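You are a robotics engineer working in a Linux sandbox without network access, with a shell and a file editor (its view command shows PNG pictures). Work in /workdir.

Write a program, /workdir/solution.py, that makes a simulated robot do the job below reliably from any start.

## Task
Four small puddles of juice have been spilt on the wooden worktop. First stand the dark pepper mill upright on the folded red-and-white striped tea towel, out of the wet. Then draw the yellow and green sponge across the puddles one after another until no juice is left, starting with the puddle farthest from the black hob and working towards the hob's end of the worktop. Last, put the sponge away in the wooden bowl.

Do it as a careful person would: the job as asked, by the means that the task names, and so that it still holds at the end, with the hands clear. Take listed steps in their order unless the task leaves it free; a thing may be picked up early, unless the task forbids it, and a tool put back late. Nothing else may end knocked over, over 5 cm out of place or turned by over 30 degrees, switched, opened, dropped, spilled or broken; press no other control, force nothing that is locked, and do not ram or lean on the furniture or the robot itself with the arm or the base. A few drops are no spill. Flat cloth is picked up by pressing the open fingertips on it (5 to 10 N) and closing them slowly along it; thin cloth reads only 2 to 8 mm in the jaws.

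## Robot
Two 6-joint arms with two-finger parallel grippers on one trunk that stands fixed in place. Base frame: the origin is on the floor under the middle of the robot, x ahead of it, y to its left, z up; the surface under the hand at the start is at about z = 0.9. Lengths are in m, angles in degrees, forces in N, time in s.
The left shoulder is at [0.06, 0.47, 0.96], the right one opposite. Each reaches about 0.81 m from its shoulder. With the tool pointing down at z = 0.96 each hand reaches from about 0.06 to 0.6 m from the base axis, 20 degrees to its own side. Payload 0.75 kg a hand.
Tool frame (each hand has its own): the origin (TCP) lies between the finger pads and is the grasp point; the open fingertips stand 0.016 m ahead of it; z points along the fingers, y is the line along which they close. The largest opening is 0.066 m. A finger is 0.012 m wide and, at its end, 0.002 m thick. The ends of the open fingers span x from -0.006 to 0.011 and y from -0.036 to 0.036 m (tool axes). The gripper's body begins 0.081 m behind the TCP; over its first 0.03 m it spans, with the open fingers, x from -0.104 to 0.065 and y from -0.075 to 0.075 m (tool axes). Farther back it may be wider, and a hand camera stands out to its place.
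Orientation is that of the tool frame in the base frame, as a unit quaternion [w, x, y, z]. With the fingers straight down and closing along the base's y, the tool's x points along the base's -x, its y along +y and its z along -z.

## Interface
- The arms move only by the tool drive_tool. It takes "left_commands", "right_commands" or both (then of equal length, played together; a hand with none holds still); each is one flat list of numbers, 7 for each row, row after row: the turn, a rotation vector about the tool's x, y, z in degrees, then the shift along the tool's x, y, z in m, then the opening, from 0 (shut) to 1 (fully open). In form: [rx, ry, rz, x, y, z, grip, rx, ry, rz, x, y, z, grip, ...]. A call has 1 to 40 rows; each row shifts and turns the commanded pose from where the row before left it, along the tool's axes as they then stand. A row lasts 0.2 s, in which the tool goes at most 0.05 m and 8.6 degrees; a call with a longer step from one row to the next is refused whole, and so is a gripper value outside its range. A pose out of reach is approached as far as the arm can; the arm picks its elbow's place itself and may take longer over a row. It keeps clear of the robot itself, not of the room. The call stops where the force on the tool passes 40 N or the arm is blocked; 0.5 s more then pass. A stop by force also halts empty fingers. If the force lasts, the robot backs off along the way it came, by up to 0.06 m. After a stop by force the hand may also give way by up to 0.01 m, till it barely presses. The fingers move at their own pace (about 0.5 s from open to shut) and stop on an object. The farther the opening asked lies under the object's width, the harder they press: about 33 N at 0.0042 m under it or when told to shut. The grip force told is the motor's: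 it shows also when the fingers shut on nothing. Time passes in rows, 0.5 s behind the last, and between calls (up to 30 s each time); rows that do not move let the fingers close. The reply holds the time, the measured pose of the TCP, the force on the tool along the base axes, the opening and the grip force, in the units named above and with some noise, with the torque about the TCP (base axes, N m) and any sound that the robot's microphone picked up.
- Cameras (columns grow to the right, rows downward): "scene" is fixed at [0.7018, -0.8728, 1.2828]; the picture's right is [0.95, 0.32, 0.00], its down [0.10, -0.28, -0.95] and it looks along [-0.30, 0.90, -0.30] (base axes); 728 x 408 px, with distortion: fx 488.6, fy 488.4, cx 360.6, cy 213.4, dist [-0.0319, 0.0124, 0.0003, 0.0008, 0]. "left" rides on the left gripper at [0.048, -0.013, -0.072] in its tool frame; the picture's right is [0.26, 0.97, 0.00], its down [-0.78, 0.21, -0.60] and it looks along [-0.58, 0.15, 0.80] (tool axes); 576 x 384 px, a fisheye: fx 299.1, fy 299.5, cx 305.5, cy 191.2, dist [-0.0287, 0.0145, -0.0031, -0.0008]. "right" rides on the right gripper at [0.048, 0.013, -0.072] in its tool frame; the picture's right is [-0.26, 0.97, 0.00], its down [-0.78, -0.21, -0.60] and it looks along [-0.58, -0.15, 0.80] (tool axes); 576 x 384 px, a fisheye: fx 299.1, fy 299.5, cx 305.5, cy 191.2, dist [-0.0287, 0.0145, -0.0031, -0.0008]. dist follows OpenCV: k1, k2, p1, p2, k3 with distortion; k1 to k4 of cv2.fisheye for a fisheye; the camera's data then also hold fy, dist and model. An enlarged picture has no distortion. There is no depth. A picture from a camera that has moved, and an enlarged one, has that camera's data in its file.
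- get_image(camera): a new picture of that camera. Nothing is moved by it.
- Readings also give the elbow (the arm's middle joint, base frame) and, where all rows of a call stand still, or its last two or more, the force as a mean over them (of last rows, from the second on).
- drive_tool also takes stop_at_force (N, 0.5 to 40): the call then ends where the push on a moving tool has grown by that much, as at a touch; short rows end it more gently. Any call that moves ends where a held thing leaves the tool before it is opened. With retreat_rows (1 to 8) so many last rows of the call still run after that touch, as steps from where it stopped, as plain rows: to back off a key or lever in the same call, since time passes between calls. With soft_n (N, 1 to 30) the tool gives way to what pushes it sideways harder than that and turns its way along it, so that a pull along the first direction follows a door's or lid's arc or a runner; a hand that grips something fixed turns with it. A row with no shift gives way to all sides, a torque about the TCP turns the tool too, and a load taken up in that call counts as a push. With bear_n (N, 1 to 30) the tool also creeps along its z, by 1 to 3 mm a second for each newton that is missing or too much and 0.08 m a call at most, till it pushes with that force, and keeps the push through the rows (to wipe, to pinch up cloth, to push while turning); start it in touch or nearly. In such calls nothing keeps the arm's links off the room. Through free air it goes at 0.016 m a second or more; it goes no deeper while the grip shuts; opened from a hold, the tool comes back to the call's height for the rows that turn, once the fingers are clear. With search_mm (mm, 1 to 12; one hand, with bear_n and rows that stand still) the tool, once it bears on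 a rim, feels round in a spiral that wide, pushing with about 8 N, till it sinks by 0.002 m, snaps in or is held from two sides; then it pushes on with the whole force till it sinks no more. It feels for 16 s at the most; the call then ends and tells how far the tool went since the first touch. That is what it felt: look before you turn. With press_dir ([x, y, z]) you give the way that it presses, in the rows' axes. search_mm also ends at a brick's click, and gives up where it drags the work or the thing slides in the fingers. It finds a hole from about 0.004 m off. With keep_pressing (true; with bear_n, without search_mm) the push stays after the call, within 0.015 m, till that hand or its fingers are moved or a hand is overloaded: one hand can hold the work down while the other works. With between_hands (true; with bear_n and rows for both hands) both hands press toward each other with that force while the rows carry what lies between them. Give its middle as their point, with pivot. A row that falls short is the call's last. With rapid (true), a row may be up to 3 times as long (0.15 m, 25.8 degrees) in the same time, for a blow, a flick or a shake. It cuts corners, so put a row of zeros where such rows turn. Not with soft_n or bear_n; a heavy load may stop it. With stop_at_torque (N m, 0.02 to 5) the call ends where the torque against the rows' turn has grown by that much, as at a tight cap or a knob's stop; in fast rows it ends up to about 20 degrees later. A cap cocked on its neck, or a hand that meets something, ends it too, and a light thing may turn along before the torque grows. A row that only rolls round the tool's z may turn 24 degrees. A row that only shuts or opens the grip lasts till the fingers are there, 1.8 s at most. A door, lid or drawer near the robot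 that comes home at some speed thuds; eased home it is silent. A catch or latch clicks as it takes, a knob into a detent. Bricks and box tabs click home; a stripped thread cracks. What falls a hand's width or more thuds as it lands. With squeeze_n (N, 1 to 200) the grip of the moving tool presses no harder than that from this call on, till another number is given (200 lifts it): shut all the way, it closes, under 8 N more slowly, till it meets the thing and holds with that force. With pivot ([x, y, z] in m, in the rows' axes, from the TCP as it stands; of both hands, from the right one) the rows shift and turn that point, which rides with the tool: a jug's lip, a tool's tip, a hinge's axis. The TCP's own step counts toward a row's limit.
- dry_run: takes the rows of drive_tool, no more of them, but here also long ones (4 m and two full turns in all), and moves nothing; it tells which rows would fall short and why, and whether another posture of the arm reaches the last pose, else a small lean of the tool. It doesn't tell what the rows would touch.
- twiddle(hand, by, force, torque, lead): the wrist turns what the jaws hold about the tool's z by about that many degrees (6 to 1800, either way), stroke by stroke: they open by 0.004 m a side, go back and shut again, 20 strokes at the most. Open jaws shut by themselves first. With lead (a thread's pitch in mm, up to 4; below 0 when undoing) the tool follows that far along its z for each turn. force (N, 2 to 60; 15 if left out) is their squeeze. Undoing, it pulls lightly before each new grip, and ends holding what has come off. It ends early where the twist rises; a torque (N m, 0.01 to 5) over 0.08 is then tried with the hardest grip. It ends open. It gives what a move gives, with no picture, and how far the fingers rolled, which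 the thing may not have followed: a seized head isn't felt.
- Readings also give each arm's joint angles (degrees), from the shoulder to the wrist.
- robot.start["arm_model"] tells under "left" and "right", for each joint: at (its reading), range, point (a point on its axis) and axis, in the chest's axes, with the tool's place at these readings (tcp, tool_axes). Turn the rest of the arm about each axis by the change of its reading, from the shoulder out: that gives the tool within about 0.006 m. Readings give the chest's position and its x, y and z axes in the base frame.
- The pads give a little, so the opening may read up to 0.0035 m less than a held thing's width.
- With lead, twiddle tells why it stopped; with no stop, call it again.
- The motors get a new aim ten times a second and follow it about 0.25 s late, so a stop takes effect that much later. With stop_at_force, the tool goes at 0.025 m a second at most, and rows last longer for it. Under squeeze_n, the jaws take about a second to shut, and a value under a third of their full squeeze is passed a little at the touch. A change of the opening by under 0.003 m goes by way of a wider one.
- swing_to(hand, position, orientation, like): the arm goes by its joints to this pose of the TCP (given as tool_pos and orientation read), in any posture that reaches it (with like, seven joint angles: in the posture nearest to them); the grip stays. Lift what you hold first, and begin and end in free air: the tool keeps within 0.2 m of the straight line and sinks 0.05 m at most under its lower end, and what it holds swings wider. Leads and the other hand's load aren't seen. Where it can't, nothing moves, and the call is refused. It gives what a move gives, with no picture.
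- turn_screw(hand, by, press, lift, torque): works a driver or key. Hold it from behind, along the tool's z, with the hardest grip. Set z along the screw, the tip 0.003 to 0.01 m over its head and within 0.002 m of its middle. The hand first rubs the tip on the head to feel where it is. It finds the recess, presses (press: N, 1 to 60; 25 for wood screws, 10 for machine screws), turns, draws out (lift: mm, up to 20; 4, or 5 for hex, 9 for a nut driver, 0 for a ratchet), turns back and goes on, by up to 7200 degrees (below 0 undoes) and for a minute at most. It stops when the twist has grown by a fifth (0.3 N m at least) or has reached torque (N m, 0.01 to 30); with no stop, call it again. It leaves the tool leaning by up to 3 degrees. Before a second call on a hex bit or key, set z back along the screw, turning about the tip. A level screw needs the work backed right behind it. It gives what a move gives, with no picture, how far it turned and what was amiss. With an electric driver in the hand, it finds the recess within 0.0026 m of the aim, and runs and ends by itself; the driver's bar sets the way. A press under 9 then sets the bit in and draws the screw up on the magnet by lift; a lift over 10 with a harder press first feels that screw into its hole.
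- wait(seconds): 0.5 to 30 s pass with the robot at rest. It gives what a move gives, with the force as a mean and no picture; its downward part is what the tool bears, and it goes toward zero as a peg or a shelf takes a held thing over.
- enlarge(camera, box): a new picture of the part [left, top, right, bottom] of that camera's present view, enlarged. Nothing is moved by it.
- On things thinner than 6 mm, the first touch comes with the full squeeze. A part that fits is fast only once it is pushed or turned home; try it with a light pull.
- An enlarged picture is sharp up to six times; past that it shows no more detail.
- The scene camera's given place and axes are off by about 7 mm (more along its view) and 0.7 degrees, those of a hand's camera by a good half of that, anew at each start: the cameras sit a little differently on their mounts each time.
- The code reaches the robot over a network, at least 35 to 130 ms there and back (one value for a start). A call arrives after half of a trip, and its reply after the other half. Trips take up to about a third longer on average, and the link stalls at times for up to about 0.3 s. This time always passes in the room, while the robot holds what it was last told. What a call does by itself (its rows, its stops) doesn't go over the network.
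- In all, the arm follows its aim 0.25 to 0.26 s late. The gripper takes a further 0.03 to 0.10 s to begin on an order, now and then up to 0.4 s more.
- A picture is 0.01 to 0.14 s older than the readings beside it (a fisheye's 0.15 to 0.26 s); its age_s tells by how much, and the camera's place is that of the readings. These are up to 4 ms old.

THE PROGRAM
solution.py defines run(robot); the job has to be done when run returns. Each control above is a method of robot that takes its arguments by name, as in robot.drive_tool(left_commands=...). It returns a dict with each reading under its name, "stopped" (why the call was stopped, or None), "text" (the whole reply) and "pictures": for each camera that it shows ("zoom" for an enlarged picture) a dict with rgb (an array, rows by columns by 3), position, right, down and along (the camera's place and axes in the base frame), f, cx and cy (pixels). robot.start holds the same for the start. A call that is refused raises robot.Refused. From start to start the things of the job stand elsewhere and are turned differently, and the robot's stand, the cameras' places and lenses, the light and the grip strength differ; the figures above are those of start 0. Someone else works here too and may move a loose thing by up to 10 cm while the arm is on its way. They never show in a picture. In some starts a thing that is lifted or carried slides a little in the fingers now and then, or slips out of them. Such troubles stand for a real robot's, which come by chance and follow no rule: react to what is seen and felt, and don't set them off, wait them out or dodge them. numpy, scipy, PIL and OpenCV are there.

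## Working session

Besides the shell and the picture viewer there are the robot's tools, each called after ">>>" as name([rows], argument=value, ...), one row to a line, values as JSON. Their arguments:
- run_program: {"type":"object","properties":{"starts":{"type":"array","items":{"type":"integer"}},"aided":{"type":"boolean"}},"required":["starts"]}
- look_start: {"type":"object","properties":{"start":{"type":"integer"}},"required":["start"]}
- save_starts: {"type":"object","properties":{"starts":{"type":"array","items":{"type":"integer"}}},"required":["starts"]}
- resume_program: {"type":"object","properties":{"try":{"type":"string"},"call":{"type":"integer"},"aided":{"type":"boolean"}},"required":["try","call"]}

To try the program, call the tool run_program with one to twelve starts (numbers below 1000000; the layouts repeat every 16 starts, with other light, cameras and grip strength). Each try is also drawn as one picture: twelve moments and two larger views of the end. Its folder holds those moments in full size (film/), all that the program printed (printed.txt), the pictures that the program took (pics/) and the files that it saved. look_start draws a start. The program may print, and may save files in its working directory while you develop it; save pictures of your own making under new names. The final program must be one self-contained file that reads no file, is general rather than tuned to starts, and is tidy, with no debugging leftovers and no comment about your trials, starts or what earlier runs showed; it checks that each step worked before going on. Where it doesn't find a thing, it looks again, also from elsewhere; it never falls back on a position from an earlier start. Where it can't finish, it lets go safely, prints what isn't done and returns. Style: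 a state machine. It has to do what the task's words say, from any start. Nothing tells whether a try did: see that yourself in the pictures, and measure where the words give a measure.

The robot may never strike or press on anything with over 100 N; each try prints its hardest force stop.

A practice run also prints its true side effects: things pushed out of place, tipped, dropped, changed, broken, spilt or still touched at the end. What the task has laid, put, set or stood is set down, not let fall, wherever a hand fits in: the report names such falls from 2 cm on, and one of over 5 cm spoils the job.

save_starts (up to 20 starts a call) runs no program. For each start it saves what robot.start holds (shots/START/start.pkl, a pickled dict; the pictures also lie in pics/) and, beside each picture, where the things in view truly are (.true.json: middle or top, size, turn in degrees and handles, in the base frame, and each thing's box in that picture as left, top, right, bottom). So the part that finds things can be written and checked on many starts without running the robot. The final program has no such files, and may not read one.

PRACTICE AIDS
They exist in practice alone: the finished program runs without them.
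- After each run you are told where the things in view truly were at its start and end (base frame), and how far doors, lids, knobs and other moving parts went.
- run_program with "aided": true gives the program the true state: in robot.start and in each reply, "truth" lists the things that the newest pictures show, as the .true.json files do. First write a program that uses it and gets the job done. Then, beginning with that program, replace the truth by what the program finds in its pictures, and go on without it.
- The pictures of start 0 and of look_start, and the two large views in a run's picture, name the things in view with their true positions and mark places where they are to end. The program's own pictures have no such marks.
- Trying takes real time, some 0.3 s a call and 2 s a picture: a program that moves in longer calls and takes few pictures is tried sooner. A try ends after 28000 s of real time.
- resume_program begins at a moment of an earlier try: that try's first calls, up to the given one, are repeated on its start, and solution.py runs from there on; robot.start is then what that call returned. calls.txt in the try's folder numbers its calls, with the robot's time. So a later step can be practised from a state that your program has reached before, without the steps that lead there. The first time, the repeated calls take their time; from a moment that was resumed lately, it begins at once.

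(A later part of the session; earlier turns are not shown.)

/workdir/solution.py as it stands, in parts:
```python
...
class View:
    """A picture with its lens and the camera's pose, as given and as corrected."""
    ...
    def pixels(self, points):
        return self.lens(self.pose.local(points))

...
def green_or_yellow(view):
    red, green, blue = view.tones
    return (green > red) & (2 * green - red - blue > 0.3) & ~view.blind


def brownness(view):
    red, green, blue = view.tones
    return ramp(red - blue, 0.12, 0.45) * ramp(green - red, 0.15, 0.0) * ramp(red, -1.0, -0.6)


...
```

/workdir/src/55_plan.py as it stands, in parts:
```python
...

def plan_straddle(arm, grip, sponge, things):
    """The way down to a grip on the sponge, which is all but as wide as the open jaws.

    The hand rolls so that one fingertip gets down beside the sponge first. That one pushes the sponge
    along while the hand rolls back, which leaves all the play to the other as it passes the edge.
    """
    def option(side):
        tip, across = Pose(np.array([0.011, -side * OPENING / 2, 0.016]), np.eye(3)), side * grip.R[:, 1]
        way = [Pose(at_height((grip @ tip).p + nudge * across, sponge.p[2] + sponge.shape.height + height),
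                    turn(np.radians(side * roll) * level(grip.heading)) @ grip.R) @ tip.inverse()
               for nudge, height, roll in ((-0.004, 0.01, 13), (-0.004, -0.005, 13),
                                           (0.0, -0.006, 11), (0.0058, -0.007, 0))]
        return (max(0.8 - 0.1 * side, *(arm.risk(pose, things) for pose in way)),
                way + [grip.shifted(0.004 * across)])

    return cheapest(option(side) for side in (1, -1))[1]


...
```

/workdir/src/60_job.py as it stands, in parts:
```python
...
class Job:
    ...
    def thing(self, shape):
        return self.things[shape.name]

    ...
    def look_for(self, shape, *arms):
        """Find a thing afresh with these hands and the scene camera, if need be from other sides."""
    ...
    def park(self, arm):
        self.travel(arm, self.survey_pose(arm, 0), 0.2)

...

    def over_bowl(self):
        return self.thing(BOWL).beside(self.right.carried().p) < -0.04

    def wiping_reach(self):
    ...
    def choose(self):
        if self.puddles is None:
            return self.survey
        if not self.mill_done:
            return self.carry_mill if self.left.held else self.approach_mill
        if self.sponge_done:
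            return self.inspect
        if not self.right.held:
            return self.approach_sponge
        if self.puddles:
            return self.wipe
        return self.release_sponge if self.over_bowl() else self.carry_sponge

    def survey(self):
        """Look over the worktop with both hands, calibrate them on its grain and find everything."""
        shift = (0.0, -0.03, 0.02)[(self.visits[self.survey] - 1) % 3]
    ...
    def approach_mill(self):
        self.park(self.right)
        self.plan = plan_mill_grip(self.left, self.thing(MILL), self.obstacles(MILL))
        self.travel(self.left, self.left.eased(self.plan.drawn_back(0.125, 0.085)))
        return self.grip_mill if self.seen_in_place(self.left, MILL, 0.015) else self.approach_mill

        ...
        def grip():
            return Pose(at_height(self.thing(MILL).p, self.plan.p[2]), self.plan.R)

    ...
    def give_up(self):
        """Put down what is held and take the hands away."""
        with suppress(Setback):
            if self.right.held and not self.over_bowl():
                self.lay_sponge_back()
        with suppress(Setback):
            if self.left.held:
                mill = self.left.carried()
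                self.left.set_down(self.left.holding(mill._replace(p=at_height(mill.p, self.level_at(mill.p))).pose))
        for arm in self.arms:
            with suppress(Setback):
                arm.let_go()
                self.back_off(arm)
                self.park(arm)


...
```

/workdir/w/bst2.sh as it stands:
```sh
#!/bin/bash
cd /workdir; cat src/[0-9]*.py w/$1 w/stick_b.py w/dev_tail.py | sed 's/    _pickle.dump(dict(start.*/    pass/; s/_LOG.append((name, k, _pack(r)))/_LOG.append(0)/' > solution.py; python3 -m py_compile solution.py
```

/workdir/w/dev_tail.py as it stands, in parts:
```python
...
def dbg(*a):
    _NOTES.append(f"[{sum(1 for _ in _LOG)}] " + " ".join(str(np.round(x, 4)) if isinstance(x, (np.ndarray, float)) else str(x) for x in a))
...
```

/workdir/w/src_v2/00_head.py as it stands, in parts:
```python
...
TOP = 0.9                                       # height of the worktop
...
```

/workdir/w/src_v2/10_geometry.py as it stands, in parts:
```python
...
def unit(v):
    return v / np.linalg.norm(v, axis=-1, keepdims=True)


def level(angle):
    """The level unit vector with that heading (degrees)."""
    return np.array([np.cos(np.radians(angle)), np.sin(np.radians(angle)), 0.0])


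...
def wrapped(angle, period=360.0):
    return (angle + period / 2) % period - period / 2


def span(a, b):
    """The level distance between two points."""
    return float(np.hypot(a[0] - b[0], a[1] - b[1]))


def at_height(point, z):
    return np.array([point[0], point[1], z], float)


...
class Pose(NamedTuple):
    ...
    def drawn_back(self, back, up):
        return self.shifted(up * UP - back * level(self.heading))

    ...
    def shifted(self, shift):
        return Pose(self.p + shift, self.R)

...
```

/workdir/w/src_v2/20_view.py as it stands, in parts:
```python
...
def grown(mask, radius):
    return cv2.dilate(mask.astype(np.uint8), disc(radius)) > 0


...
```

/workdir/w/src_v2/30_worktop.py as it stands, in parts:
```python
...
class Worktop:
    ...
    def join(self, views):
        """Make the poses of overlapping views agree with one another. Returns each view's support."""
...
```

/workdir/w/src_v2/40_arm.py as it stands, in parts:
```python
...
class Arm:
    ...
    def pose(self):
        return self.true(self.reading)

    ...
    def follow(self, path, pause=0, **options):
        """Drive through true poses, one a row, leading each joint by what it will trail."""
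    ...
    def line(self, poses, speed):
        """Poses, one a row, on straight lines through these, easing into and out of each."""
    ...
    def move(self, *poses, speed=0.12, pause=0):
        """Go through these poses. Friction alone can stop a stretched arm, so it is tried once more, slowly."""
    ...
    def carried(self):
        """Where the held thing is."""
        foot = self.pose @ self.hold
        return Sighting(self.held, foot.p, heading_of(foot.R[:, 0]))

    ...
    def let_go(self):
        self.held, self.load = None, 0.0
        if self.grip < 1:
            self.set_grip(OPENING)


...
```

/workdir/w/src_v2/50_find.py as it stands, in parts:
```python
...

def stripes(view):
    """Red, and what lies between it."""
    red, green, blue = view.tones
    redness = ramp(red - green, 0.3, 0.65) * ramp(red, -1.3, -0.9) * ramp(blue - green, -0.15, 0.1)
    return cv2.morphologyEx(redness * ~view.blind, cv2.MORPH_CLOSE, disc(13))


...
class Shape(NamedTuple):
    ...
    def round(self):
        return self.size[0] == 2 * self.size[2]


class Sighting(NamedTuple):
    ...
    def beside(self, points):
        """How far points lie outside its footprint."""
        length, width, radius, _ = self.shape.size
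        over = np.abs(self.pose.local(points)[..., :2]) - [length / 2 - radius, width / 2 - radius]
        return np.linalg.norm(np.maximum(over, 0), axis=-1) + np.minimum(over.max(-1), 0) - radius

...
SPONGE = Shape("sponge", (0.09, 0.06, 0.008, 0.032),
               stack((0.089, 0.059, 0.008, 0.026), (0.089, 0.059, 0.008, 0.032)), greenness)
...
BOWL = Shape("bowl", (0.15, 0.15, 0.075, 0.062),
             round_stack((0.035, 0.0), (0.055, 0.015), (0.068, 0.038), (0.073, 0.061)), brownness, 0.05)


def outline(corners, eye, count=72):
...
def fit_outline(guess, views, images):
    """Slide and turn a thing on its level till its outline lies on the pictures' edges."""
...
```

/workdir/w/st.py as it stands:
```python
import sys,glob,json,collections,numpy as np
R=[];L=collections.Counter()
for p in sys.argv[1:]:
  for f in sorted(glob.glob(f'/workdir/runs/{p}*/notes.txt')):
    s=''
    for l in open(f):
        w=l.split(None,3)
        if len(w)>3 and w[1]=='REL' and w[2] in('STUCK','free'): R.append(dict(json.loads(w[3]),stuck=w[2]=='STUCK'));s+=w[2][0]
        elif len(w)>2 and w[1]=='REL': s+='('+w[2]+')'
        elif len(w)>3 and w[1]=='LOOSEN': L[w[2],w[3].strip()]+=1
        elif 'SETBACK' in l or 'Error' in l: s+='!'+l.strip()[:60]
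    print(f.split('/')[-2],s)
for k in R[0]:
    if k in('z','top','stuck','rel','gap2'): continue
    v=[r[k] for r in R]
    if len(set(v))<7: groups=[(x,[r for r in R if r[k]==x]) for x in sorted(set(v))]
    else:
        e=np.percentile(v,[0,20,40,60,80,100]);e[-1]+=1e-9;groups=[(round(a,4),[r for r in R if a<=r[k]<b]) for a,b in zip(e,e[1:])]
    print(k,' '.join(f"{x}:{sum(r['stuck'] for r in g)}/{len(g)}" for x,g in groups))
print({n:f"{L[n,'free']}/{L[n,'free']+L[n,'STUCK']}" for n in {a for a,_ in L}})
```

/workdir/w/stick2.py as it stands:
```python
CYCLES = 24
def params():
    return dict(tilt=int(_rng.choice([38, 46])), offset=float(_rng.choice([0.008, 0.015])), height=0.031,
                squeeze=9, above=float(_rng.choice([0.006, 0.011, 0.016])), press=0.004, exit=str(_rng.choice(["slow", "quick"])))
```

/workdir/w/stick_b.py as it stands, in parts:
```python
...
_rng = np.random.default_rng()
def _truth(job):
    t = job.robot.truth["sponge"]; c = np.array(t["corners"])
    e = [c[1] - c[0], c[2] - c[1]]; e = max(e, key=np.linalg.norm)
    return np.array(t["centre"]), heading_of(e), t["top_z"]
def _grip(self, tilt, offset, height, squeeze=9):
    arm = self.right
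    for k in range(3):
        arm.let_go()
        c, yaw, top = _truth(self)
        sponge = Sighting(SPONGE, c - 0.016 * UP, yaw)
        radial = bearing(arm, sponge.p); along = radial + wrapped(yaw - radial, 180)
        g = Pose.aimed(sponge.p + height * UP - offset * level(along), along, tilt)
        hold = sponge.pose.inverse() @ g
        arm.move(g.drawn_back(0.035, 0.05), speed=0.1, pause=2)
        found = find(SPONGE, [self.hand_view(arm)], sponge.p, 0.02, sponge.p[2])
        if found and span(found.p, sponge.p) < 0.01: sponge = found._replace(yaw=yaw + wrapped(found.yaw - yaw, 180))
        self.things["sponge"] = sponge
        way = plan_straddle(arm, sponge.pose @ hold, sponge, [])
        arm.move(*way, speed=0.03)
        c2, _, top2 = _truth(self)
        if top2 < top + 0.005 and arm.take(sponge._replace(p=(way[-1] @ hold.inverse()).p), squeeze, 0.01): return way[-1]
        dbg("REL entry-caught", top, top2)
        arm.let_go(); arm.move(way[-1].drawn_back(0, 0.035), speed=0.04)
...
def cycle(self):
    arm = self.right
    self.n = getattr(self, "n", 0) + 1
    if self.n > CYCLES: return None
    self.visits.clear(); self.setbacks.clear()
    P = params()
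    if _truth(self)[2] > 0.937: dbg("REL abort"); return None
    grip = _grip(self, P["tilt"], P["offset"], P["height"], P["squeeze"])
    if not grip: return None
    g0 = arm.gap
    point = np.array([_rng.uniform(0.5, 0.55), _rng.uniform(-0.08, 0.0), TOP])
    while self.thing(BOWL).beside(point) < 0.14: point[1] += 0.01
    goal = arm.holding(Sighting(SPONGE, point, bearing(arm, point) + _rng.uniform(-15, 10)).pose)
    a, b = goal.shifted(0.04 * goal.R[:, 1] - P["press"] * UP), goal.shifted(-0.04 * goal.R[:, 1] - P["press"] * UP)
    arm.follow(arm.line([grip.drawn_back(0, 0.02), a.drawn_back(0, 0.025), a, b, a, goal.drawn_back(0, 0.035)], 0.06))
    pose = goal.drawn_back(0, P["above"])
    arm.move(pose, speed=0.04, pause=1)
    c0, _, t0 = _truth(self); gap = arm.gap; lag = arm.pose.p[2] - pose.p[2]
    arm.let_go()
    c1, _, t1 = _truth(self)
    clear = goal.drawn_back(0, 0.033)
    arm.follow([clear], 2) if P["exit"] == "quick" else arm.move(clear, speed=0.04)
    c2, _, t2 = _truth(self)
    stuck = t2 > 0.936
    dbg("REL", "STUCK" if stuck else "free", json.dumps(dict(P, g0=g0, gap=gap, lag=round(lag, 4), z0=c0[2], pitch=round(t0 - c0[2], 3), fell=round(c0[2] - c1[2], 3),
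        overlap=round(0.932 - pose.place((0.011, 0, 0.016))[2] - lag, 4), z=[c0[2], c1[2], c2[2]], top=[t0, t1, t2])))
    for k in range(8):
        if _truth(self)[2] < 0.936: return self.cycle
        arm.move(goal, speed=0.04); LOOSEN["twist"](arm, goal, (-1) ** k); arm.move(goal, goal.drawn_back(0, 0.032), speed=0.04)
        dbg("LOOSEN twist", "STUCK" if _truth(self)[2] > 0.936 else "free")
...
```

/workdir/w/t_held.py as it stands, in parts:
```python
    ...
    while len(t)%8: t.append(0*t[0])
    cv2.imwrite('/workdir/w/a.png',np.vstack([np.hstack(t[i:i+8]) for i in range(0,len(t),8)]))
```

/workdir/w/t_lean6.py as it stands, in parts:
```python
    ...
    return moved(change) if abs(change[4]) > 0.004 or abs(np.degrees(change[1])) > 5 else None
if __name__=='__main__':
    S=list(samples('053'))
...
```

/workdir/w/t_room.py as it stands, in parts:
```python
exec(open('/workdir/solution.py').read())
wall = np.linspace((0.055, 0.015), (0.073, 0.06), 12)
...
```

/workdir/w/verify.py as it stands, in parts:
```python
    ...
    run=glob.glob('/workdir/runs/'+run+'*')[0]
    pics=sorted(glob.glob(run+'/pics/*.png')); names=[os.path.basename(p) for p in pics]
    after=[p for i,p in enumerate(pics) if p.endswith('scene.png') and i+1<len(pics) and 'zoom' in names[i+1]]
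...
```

View /workdir/runs/062_start70007/film.png

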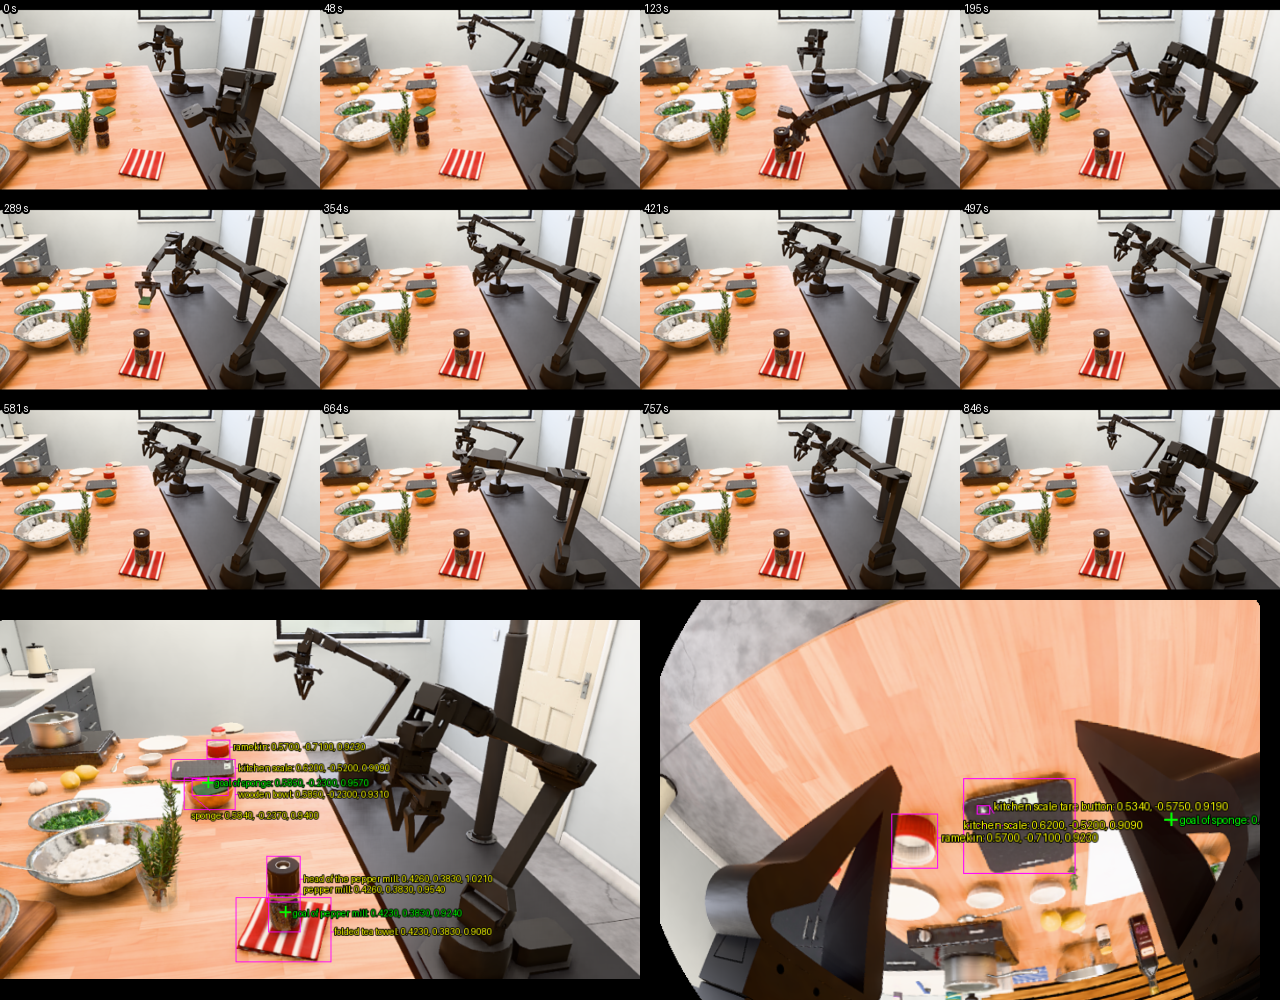

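```bash
cd /workdir; cat > w/t_bowl.py <<'E'
import json,sys
exec(open('/workdir/solution.py').read())
def load(run,n):
    import glob
    p=glob.glob(f'/workdir/runs/{run}/pics/{n:03d}_*.png')[0]
    d=json.load(open(p[:-4]+'.json')); d['rgb']=cv2.imread(p)[...,::-1]; return View(d)
if __name__=='__main__':
    run='062_start70007'; rows=[]
    for n in (212,226,229,213,227):
        v=load(run,n); c=v.pixels(np.array([0.585,-0.23,0.93])).astype(int); h=60 if v.fisheye else 45
        cut=lambda im: cv2.resize(cv2.copyMakeBorder(im,h,h,h,h,0)[c[1]:c[1]+2*h,c[0]:c[0]+2*h],(330,330),interpolation=cv2.INTER_CUBIC)
        g=lambda m: cv2.cvtColor((m*255).astype(np.uint8),cv2.COLOR_GRAY2BGR)
        rows.append(np.vstack([cut(v.rgb[...,::-1].copy()),cut(g(brownness(v))),cut(g(green_or_yellow(v).astype(float)))]))
    cv2.imwrite('/workdir/w/a.png',np.hstack(rows))
E
python3 w/t_bowl.py; python3 - <<'E'
import glob,json
for r in sorted(glob.glob('/workdir/runs/06[2]_*')+glob.glob('/workdir/runs/05[56]_*')): print(r.split('start')[-1], json.load(open(r+'/pics/000_scene.json'))['position'], end='; ')
E
```

```text
400 [0.8993, -0.7948, 1.2751]; 401 [1.1386, -0.5269, 1.4865]; 402 [0.7016, -0.8225, 1.4058]; 403 [0.349, -0.9153, 1.3773]; 404 [0.7603, -0.7076, 1.4598]; 405 [0.6475, -0.8488, 1.3893]; 406 [1.3242, -0.3001, 1.467]; 407 [0.6372, -0.7637, 1.353]; 408 [0.9732, -0.7347, 1.4389]; 409 [0.2606, -0.8693, 1.4941]; 410 [1.0739, -0.5701, 1.3521]; 411 [0.9731, -1.0651, 1.5699]; 412 [1.2313, -0.5094, 1.2563]; 413 [0.4578, 1.1268, 1.5188]; 414 [1.4976, -0.5379, 1.623]; 415 [0.2515, -0.9669, 1.3101]; 5016 [0.9442, -0.7883, 1.32]; 5017 [-0.3223, -0.6268, 1.3441]; 5018 [0.8365, -0.7463, 1.3654]; 5019 [1.3507, 0.1466, 1.4567]; 5020 [1.3223, -0.2712, 1.433]; 5021 [0.8369, -0.8313, 1.3574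]; 5022 [1.3543, 0.3125, 1.4396]; 5023 [1.2199, 1.0958, 1.504]; 70000 [0.3501, -0.9074, 1.2606]; 70001 [0.6372, 1.3881, 1.6413]; 70002 [1.2234, -0.3403, 1.4391]; 70003 [0.8007, -1.1527, 1.583]; 70004 [0.8031, -0.8224, 1.3648]; 70005 [1.3011, -0.2112, 1.4892]; 70006 [1.2252, -0.5057, 1.4121]; 70007 [0.4926, 1.1014, 1.4938]; 70008 [1.2003, -0.5136, 1.373]; 70009 [0.9848, -0.6671, 1.4594]; 70010 [0.3715, 1.1504, 1.2859]; 70011 [0.6698, -0.8685, 1.3309]; 
```

View /workdir/w/a.png

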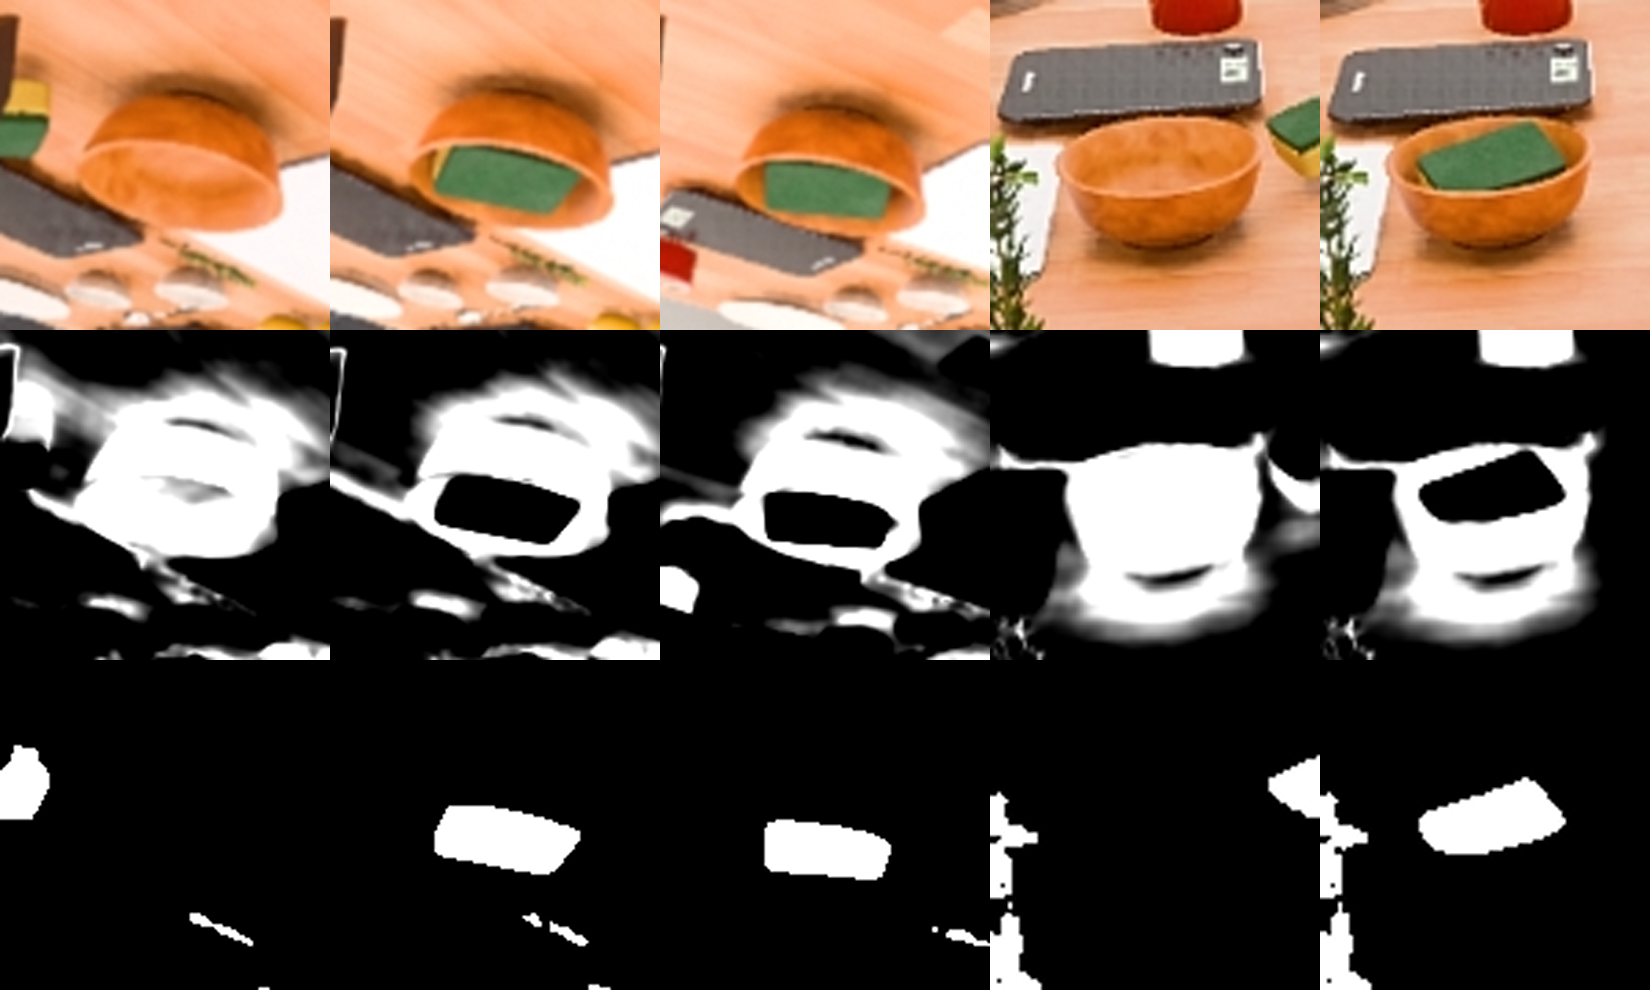

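```bash
cd /workdir; cat > w/t_bowl2.py <<'E'
import glob,os,re
__name__='x'
exec(open('/workdir/w/t_bowl.py').read())
def filled(view):
    return np.maximum(brownness(view), grown(green_or_yellow(view), 2))
FULL=BOWL._replace(colour=filled)
B={0:(.581,-.324),1:(.625,-.279),2:(.508,-.27),3:(.566,-.352),4:(.572,-.246),5:(.509,-.316),6:(.618,-.358),7:(.585,-.23),8:(.575,-.37),9:(.471,-.399),10:(.489,-.314),11:(.584,-.244),12:(.564,-.306),13:(.635,-.222),14:(.576,-.303),15:(.485,-.428)}
def best(shape,v,c):
    im=[shape.colour(v)]
    fits=[fit_outline(Sighting(shape,np.array([c[0]+a,c[1]+b,TOP]),0),[v],im) for a in np.arange(-2,3)*0.018 for b in np.arange(-2,3)*0.018]
    f=max(fits,key=lambda f:f.quality); return f"{f.quality:.2f}({1000*span(f.p,c):2.0f})"
for r in sorted(glob.glob('/workdir/runs/062_*')+glob.glob('/workdir/runs/056_*')):
    run=os.path.basename(r); c=B[int(run.split('start')[1])%16]
    P=[os.path.basename(p)[:-4].split('_') for p in sorted(glob.glob(r+'/pics/*.png'))]
    z=max(i for i,p in enumerate(P) if p[1]=='zoom'); i=next(i for i in range(z,len(P)) if P[i][1]=='right'); j=next(j for j in range(i,len(P)) if P[j][1]=='left')
    out=[]
    for k in (j,j+1):
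        v=load(run,int(P[k][0])); out.append(f"{P[k][1]} {best(BOWL,v,c)} -> {best(FULL,v,c)}")
    print(run,'  '.join(out))
E
python3 w/t_bowl2.py; python3 - <<'E'
import glob,json,collections
C=collections.Counter()
for f in glob.glob('/workdir/runs/060*/notes.txt')+glob.glob('/workdir/runs/046*/notes.txt'):
    if '060_start221' in f: continue
    n=0
    for l in open(f):
        w=l.split(None,3)
        if len(w)>2 and w[1]=='REL' and w[2]=='entry-caught': n+=1
        if len(w)>3 and w[1]=='REL' and w[2] in('STUCK','free'):
            r=json.loads(w[3]);C[r['offset'],'caught']+=n;C[r['offset'],'entries']+=n+1;n=0
print(sorted(C.items()))
E
```

```text
056_start412 left 0.55(14) -> 0.88(14)  scene 0.69(13) -> 0.83(13)
056_start413 left 0.57(22) -> 0.72(22)  scene 0.57(31) -> 0.85(31)
056_start414 left 0.40(16) -> 0.55(15)  scene 0.79(17) -> 0.87(17)
056_start415 left 0.71(31) -> 0.80(31)  scene 0.54( 6) -> 0.95( 6)
056_start5016 left 0.51(43) -> 0.78(43)  scene 0.56(15) -> 0.82(15)
056_start5017 left 0.52(30) -> 0.75(30)  scene 0.46( 5) -> 0.88( 5)
056_start5018 left 0.54(37) -> 0.78(37)  scene 0.65( 6) -> 0.97( 6)
056_start5019 left 0.61(54) -> 0.65(52)  scene 0.48( 8) -> 0.89( 8)
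056_start5020 left 0.59( 8) -> 0.80( 8)  scene 0.52(22) -> 0.94(22)
056_start5021 left 0.45(12) -> 0.77(12)  scene 0.74( 5) -> 0.97( 5)
056_start5022 left 0.56( 3) -> 0.65( 3)  scene 0.52(36) -> 0.90(36)
056_start5023 left 0.66(48) -> 0.78(48)  scene 0.65(58) -> 0.85(58)
062_start70000 left 0.70(29) -> 0.80(29)  scene 0.75( 5) -> 0.93( 5)
062_start70001 left 0.34(18) -> 0.65(27)  scene 0.32(90) -> 0.55(58)
062_start70002 left 0.61(24) -> 0.82(24)  scene 0.51(11) -> 0.90(11)
062_start70003 left 0.63(21) -> 0.80(22)  scene 0.75( 6) -> 0.97( 6)
062_start70004 left 0.49(42) -> 0.70(42)  scene 0.67(16) -> 0.97(16)
062_start70005 left 0.71(25) -> 0.72(25)  scene 0.79(39) -> 0.85(39)
062_start70006 left 0.41(103) -> 0.49(103)  scene 0.49(20) -> 0.93(20)
062_start70007 left 0.13(40) -> 0.57(40)  scene 0.22(40) -> 0.72(39)
062_start70008 left 0.53(58) -> 0.82(58)  scene 0.70(16) -> 0.87(16)
062_start70009 left 0.66(41) -> 0.75(41)  scene 0.71(25) -> 0.92(25)
062_start70010 left 0.64(42) -> 0.75(42)  scene 0.41(44) -> 0.65(44)
062_start70011 left 0.40(56) -> 0.65(57)  scene 0.68(14) -> 0.90(14)
[((0.008, 'caught'), 3), ((0.008, 'entries'), 102), ((0.015, 'caught'), 10), ((0.015, 'entries'), 106)]
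```

```bash
cd /workdir; python3 - <<'E'
def sub(path, a, b):
    s = open(path).read(); assert s.count(a) == 1, (path, a, s.count(a)); open(path, 'w').write(s.replace(a, b))
F, P, J = 'src/50_find.py', 'src/55_plan.py', 'src/60_job.py'
sub(F, '''def stripes(view):''', '''def brown_or_sponge(view):
    return np.maximum(brownness(view), grown(green_or_yellow(view), 2))


def stripes(view):''')
sub(F, '''(0.068, 0.038), (0.073, 0.061)), brownness, 0.05)
''', '''(0.068, 0.038), (0.073, 0.061)), brownness, 0.05)
FILLED_BOWL = BOWL._replace(colour=brown_or_sponge)
''')
sub(J, '''        self.park(self.right)
        self.look_for(BOWL, self.left)
''', '''        self.park(self.right)
        self.look_for(FILLED_BOWL, self.left)
''')
sub(J, '''        if not self.right.held:
            return self.approach_sponge
        if self.puddles:
            return self.wipe
        return self.release_sponge if self.over_bowl() else self.carry_sponge
''', '''        if self.puddles:
            return self.wipe if self.right.held else self.approach_sponge
        if self.at_bowl():
            return self.release_sponge if self.right.held else self.check_sponge
        return self.carry_sponge if self.right.held else self.approach_sponge
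''')
sub(J, '''    def over_bowl(self):
        return self.thing(BOWL).beside(self.right.carried().p) < -0.04
''', '''    def at_bowl(self):
        """Whether the sponge is held over the bowl, or was last there."""
        sponge = self.right.carried() if self.right.held else self.thing(SPONGE)
        return self.thing(BOWL).beside(sponge.p) < -0.04
''')
sub(J, 'not self.over_bowl()', 'not self.at_bowl()')
sub(P, '''def plan_straddle(arm, grip, sponge, things):''', '''ENTER = 0.009
def plan_straddle(arm, grip, sponge, things):''')
sub(P, '''        way = [Pose(at_height((grip @ tip).p + nudge * across, sponge.p[2] + sponge.shape.height + height),''',
'''        entry = (grip @ tip).p + ENTER * level(grip.heading)
        way = [Pose(at_height(entry + nudge * across, sponge.p[2] + sponge.shape.height + height),''')

s = open('w/stick_b.py').read()
s = s.replace('''        arm.move(*way, speed=0.03)
        c2, _, top2 = _truth(self)
''', '''        arm.move(*way[:-1], speed=0.03)
        c1, yaw1, _ = _truth(self)
        arm.move(way[-1], speed=0.03)
        c2, yaw2, top2 = _truth(self)
        self.info = dict(twist=round(abs(wrapped(yaw1 - yaw, 180)), 1), dragged=round(float((c2 - c) @ level(along)), 4))
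        dbg("ENT", json.dumps(dict(self.info, enter=ENTER, tilt=tilt, caught=bool(top2 >= top + 0.005))))
''')
s = s.replace('''    P = params()
''', '''    P = params()
    globals()["ENTER"] = P["enter"]
    if self.n == 1: P["tilt"] = 54
''')
s = s.replace('arm.follow(arm.line([grip.drawn_back(0, 0.02), a.drawn_back(0, 0.025), a, b, a, goal.drawn_back(0, 0.035)], 0.06))',
              'arm.follow(arm.line([grip.drawn_back(0, 0.02), goal.drawn_back(0, 0.025)], 0.1))')
s = s.replace('_rng.uniform(0.5, 0.55)', '_rng.uniform(0.52, 0.58)')
open('w/stick_b.py', 'w').write(s)
open('w/stick2.py', 'w').write('''CYCLES = 34
def params():
    return dict(tilt=int(_rng.choice([38, 46, 54])), offset=0.015, height=0.031, enter=float(_rng.choice([0, 0.009])),
                squeeze=9, above=0.011, press=0.004, exit="slow")
''')
E
grep -n over_bowl src/*; w/bst2.sh stick2.py
```

```text
(no output)
```

>>> run_program(starts=[70007,1010,1031,230,400,300], aided=true)

```text
start 70007: the program ran to its end; ended at 861 s after 482 calls; force stops 0; side effects: none; picture: runs/063_start70007/film.png
truly, at the start (base frame, m): pepper mill middle [0.582, 0.222, 0.937], turned -40.0 degrees; folded tea towel middle [0.423, 0.383, 0.908], turned 159.0 degrees; sponge middle [0.577, -0.051, 0.916]; wooden bowl middle [0.585, -0.23, 0.931], turned -90.0 degrees
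truly, at the end (base frame, m): pepper mill middle [0.582, 0.222, 0.937], turned -40.0 degrees; folded tea towel middle [0.423, 0.383, 0.908], turned 159.0 degrees; sponge middle [0.54, -0.016, 0.916]; wooden bowl middle [0.585, -0.23, 0.931], turned -90.0 degrees; head of the pepper mill middle [0.582, 0.222, 1.004], turned to 0.0 degrees (shut 0.0, open 360.0); faceted glass middle [0.672, 0.263, 0.948], turned -40.0 degrees; tied bunch of rosemary middle [0.659, 0.273, 1.055], turned -89.0 degrees; big steel bowl of curd cheese middle [0.823, 0.143, 0.942], turned -90.0 degrees; front white chopping board middle [0.843, -0.275, 0.904], turned -90.0 degrees; steel bowl of chopped herbs middle [0.94, -0.081, 0.935], turned -90.0 degrees; tablespoon in the cheese middle [0.903, 0.219, 0.966], turned -144.0 degrees
truly, parts that move: head of the pepper mill turns from 0 (shut) to 360 (open) degrees: 0 at the start, 0 to 0 on the way, 0 at the end; kitchen scale tare button slides from 0 (shut) to 2 (open) mm: -0 at the start, -0 to -0 on the way, -0 at the end
Not done: not all juice is wiped up; the sponge is not in the bowl.

start 1010: the program ran to its end; ended at 637 s after 335 calls; force stops 0; side effects: sponge is still touched; picture: runs/063_start1010/film.png
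truly, at the start (base frame, m): pepper mill middle [0.582, 0.272, 0.937], turned -40.0 degrees; folded tea towel middle [0.314, 0.436, 0.908], turned 119.0 degrees; sponge middle [0.534, 0.118, 0.916]; wooden bowl middle [0.508, -0.27, 0.931], turned 150.0 degrees; kitchen scale tare button middle [0.534, -0.525, 0.919], slid to -0.0 (shut 0.0, open 0.002); head of the pepper mill middle [0.582, 0.272, 1.004], turned to 0.0 degrees (shut 0.0, open 360.0); tied bunch of rosemary middle [0.659, 0.323, 1.055], turned -89.0 degrees; kitchen scale middle [0.62, -0.47, 0.909], turned -90.0 degrees; ramekin middle [0.57, -0.66, 0.923], turned -90.0 degrees
truly, at the end (base frame, m): pepper mill middle [0.582, 0.272, 0.937], turned -40.0 degrees; folded tea towel middle [0.314, 0.436, 0.908], turned 119.0 degrees; sponge middle [0.561, -0.047, 0.955]; wooden bowl middle [0.508, -0.27, 0.931], turned 150.0 degrees; top of the pepper mill middle [0.582, 0.272, 0.972], turned -40.0 degrees; head of the pepper mill middle [0.582, 0.272, 1.004], turned to 0.0 degrees (shut 0.0, open 360.0); front white chopping board middle [0.843, -0.225, 0.904], turned -90.0 degrees; big steel bowl of curd cheese middle [0.823, 0.194, 0.942], turned -90.0 degrees; faceted glass middle [0.672, 0.313, 0.948], turned -40.0 degrees; steel bowl of chopped herbs middle [0.94, -0.031, 0.935], turned -90.0 degrees; tied bunch of rosemary middle [0.659, 0.323, 1.055], turned -89.0 degrees; kitchen scale middle [0.62, -0.47, 0.909], turned -90.0 degrees; sprig of rosemary middle [0.815, -0.387, 0.909], turned 2.0 degrees
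truly, parts that move: kitchen scale tare button slides from 0 (shut) to 2 (open) mm: -0 at the start, -0 to -0 on the way, -0 at the end; head of the pepper mill turns from 0 (shut) to 360 (open) degrees: 0 at the start, 0 to 0 on the way, 0 at the end
Not done: not all juice is wiped up; the sponge is not in the bowl.

start 1031: the program ran to its end; ended at 888 s after 509 calls; force stops 0; side effects: none; picture: runs/063_start1031/film.png
truly, at the start (base frame, m): pepper mill middle [0.582, 0.222, 0.937], turned -40.0 degrees; folded tea towel middle [0.423, 0.383, 0.908], turned 159.0 degrees; sponge middle [0.577, -0.051, 0.916]; wooden bowl middle [0.585, -0.23, 0.931], turned -90.0 degrees
truly, at the end (base frame, m): pepper mill middle [0.582, 0.222, 0.937], turned -40.0 degrees; folded tea towel middle [0.423, 0.383, 0.908], turned 159.0 degrees; sponge middle [0.553, -0.009, 0.916]; wooden bowl middle [0.585, -0.23, 0.931], turned -90.0 degrees; head of the pepper mill middle [0.582, 0.222, 1.004], turned to 0.0 degrees (shut 0.0, open 360.0); faceted glass middle [0.672, 0.263, 0.948], turned -40.0 degrees; tied bunch of rosemary middle [0.659, 0.273, 1.055], turned -89.0 degrees; big steel bowl of curd cheese middle [0.823, 0.144, 0.942], turned -90.0 degrees; front white chopping board middle [0.843, -0.275, 0.904], turned -90.0 degrees; steel bowl of chopped herbs middle [0.94, -0.081, 0.935], turned -90.0 degrees; tablespoon in the cheese middle [0.903, 0.22, 0.966], turned -144.0 degrees
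truly, parts that move: kitchen scale tare button slides from 0 (shut) to 2 (open) mm: -0 at the start, -0 to -0 on the way, -0 at the end; head of the pepper mill turns from 0 (shut) to 360 (open) degrees: 0 at the start, 0 to 0 on the way, 0 at the end
Not done: not all juice is wiped up; the sponge is not in the bowl.

start 230: the program ran to its end; ended at 941 s after 514 calls; force stops 0; side effects: none; picture: runs/063_start230/film.png
truly, at the start (base frame, m): pepper mill middle [0.632, 0.172, 0.937], turned -40.0 degrees; folded tea towel middle [0.355, 0.323, 0.908], turned -15.0 degrees; sponge middle [0.64, 0.052, 0.916]; wooden bowl middle [0.618, -0.358, 0.931], turned -89.0 degrees
truly, at the end (base frame, m): pepper mill middle [0.632, 0.172, 0.937], turned -40.0 degrees; folded tea towel middle [0.355, 0.323, 0.908], turned -15.0 degrees; sponge middle [0.554, -0.074, 0.916]; wooden bowl middle [0.618, -0.358, 0.931], turned -89.0 degrees; top of the pepper mill middle [0.632, 0.172, 0.972], turned -40.0 degrees; head of the pepper mill middle [0.632, 0.172, 1.004], turned to 0.0 degrees (shut 0.0, open 360.0); faceted glass middle [0.722, 0.213, 0.948], turned -40.0 degrees; tied bunch of rosemary middle [0.709, 0.223, 1.055], turned -89.0 degrees; big steel bowl of curd cheese middle [0.873, 0.093, 0.942], turned -90.0 degrees; front white chopping board middle [0.893, -0.325, 0.904], turned -90.0 degrees
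truly, parts that move: kitchen scale tare button slides from 0 (shut) to 2 (open) mm: -0 at the start, -0 to -0 on the way, -0 at the end; head of the pepper mill turns from 0 (shut) to 360 (open) degrees: 0 at the start, 0 to 0 on the way, 0 at the end
Not done: not all juice is wiped up; the sponge is not in the bowl.

start 400: the program ran to its end; ended at 921 s after 507 calls; force stops 2, the hardest at 40 N; side effects: none; picture: runs/063_start400/film.png
truly, at the start (base frame, m): pepper mill middle [0.632, 0.222, 0.937], turned -40.0 degrees; folded tea towel middle [0.445, 0.328, 0.908], turned -1.0 degrees; sponge middle [0.632, -0.012, 0.916]; wooden bowl middle [0.581, -0.324, 0.931], turned -74.0 degrees
truly, at the end (base frame, m): pepper mill middle [0.632, 0.222, 0.937], turned -40.0 degrees; folded tea towel middle [0.445, 0.328, 0.908], turned -1.0 degrees; sponge middle [0.526, 0.006, 0.916]; wooden bowl middle [0.581, -0.324, 0.931], turned -74.0 degrees; top of the pepper mill middle [0.632, 0.222, 0.972], turned -40.0 degrees; head of the pepper mill middle [0.632, 0.222, 1.004], turned to 0.0 degrees (shut 0.0, open 360.0); faceted glass middle [0.722, 0.263, 0.948], turned -40.0 degrees; tied bunch of rosemary middle [0.709, 0.273, 1.055], turned -89.0 degrees; big steel bowl of curd cheese middle [0.873, 0.144, 0.942], turned -90.0 degrees
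truly, parts that move: head of the pepper mill turns from 0 (shut) to 360 (open) degrees: 0 at the start, 0 to 0 on the way, 0 at the end; kitchen scale tare button slides from 0 (shut) to 2 (open) mm: -0 at the start, -0 to -0 on the way, -0 at the end
cycle: the right arm was stopped
Not done: not all juice is wiped up; the sponge is not in the bowl.

start 300: the program ran to its end; ended at 377 s after 188 calls; force stops 0; side effects: none; picture: runs/063_start300/film.png
truly, at the start (base frame, m): pepper mill middle [0.582, 0.222, 0.937], turned -40.0 degrees; folded tea towel middle [0.38, 0.301, 0.908], turned 75.0 degrees; sponge middle [0.63, 0.003, 0.916]; wooden bowl middle [0.564, -0.306, 0.931], turned -41.0 degrees
truly, at the end (base frame, m): pepper mill middle [0.582, 0.222, 0.937], turned -40.0 degrees; folded tea towel middle [0.38, 0.301, 0.908], turned 75.0 degrees; sponge middle [0.563, -0.049, 0.916]; wooden bowl middle [0.564, -0.306, 0.931], turned -41.0 degrees; head of the pepper mill middle [0.582, 0.222, 1.004], turned to 0.0 degrees (shut 0.0, open 360.0); big steel bowl of curd cheese middle [0.823, 0.144, 0.942], turned -90.0 degrees; faceted glass middle [0.672, 0.263, 0.948], turned -40.0 degrees; tied bunch of rosemary middle [0.659, 0.273, 1.055], turned -89.0 degrees; front white chopping board middle [0.843, -0.275, 0.904], turned -90.0 degrees; steel bowl of chopped herbs middle [0.94, -0.081, 0.935], turned -90.0 degrees; tablespoon in the cheese middle [0.903, 0.22, 0.966], turned -144.0 degrees
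truly, parts that move: kitchen scale tare button slides from 0 (shut) to 2 (open) mm: -0 at the start, -0 to -0 on the way, -0 at the end; head of the pepper mill turns from 0 (shut) to 360 (open) degrees: 0 at the start, 0 to 0 on the way, 0 at the end
Not done: not all juice is wiped up; the sponge is not in the bowl.
```

```bash
cd /workdir; cp w/final_v3.py solution.py; python3 w/st.py 063 | grep "^063\|^enter\|^tilt\|^{" | cut -c1-250; cat > w/ent.py <<'E'
import glob,json,sys,numpy as np
R=[dict(json.loads(l.split(None,2)[2]),f=f) for f in glob.glob(f'/workdir/runs/{sys.argv[1]}*/notes.txt') for l in open(f) if ' ENT {' in l]
for e in sorted({r['enter'] for r in R}):
    g=[r for r in R if r['enter']==e]
    print(e,'caught',sum(r['caught'] for r in g),len(g),[(t,sum(r['caught'] for r in g if r['tilt']==t),sum(r['tilt']==t for r in g)) for t in (38,46,54)],
      'twist',np.percentile([r['twist'] for r in g],[10,50,90,100]).round(1),'dragged',np.percentile([r['dragged'] for r in g],[0,10,50,90,100]).round(4))
print([(r['f'].split('start')[1][:-10],r['enter'],r['tilt'],r['twist']) for r in R if r['caught']])
E
python3 w/ent.py 063
```

```text
063_start1010 fffffffffffffffffffS
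063_start1031 fffffffff(entry-caught)fffff(entry-caught)ffffffffffffffff(entry-caught)ffff
063_start230 ffffffffSfSffffffffffSffSfffffffff
063_start300 ff(entry-caught)(entry-caught)ff(entry-caught)f(entry-caught)f(entry-caught)(entry-caught)(entry-caught)
063_start400 ![41] SETBACK the right arm was stoppedff(entry-caught)ffffffffffffffffffffff(entry-caught)(entry-caught)fSfffffSS
063_start70007 (entry-caught)(entry-caught)fffffffffffff(entry-caught)f(entry-caught)f(entry-caught)(entry-caught)fff(entry-caught)fff(entry-caught)ffffff(entry-caught)(entry-caught)(entry-caught)
tilt 38:4/42 46:2/61 54:2/51
enter 0.0:3/73 0.009:5/81
{'twist': '7/18'}
0.0 caught 13 86 [(38, 5, 24), (46, 4, 27), (54, 4, 35)] twist [0.4 1.4 2.8 3.8] dragged [-0.0027 -0.0004  0.0007  0.0017  0.0026]
0.009 caught 11 92 [(38, 9, 32), (46, 1, 39), (54, 1, 21)] twist [0.  0.9 2.3 4.9] dragged [-0.0035 -0.0025 -0.0004  0.0007  0.0017]
[('400', 0.009, 46, 0.4), ('400', 0.009, 38, 0.4), ('400', 0.009, 38, 0.5), ('1031', 0.009, 38, 0.0), ('1031', 0.009, 38, 0.0), ('1031', 0.0, 54, 0.9), ('300', 0.0, 46, 1.0), ('300', 0.0, 46, 3.8), ('300', 0.0, 38, 0.2), ('300', 0.0, 38, 1.4), ('300', 0.009, 38, 1.3), ('300', 0.009, 38, 0.0), ('300', 0.009, 38, 0.1), ('70007', 0.0, 54, 0.0), ('70007', 0.0, 54, 0.0), ('70007', 0.009, 38, 0.5), ('70007', 0.009, 38, 0.0), ('70007', 0.0, 46, 0.0), ('70007', 0.0, 46, 0.0), ('70007', 0.009, 54, 1.4), ('70007', 0.0, 54, 0.4), ('70007', 0.0, 38, 0.0), ('70007', 0.0, 38, 1.0), ('70007', 0.0, 38, 0.5)]
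```

```bash
cd /workdir; python3 - <<'E'
def sub(path, a, b):
    s = open(path).read(); assert s.count(a) == 1, (path, a, s.count(a)); open(path, 'w').write(s.replace(a, b))
P='src/55_plan.py'
sub(P,'ENTER = 0.009\n','ENTER = 0.009\nPUSH = 0.0\n')
sub(P,'(0.0, -0.006, 11), (0.0058, -0.007, 0))]','(PUSH, -0.006, 11), (0.0058 + PUSH, -0.007, 0))]')
sub(P,'way + [grip.shifted(0.004 * across)])','way + [grip.shifted((0.004 + PUSH) * across)])')
B='w/stick_b.py'
sub(B,'''        arm.move(*way[:-1], speed=0.03)
''','''        across = unit((way[3].p - way[1].p) * [1, 1, 0]); across = np.sign((way[-1].p - (sponge.pose @ hold).p) @ g.R[:, 1]) * g.R[:, 1]
        trace = []
        for w in way[:-1]:
            arm.move(w, speed=0.03); cc, _, tt = _truth(self)
            trace.append([round(1000 * float((cc - c) @ across), 1), round(1000 * (tt - top)), round(1000 * float((arm.pose.p - w.p) @ across), 1), round(1000 * float(arm.pose.p[2] - w.p[2]), 1)])
''')
sub(B,'dict(self.info, enter=ENTER,','dict(self.info, trace=trace, seen=round(1000 * float((sponge.p - c) @ across), 1), side=int(np.sign(across @ g.R[:, 1])), enter=PUSH,')
sub(B,'globals()["ENTER"] = P["enter"]','globals()["PUSH"] = P["enter"]')
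sub(B,'    for k in range(3):\n        arm.let_go()','    for k in range(6):\n        arm.let_go()')
sub('w/stick2.py','[0, 0.009]','[0, 0.004]')
sub('w/stick2.py','CYCLES = 34','CYCLES = 26')
E
w/bst2.sh stick2.py
```

```text
(no output)
```

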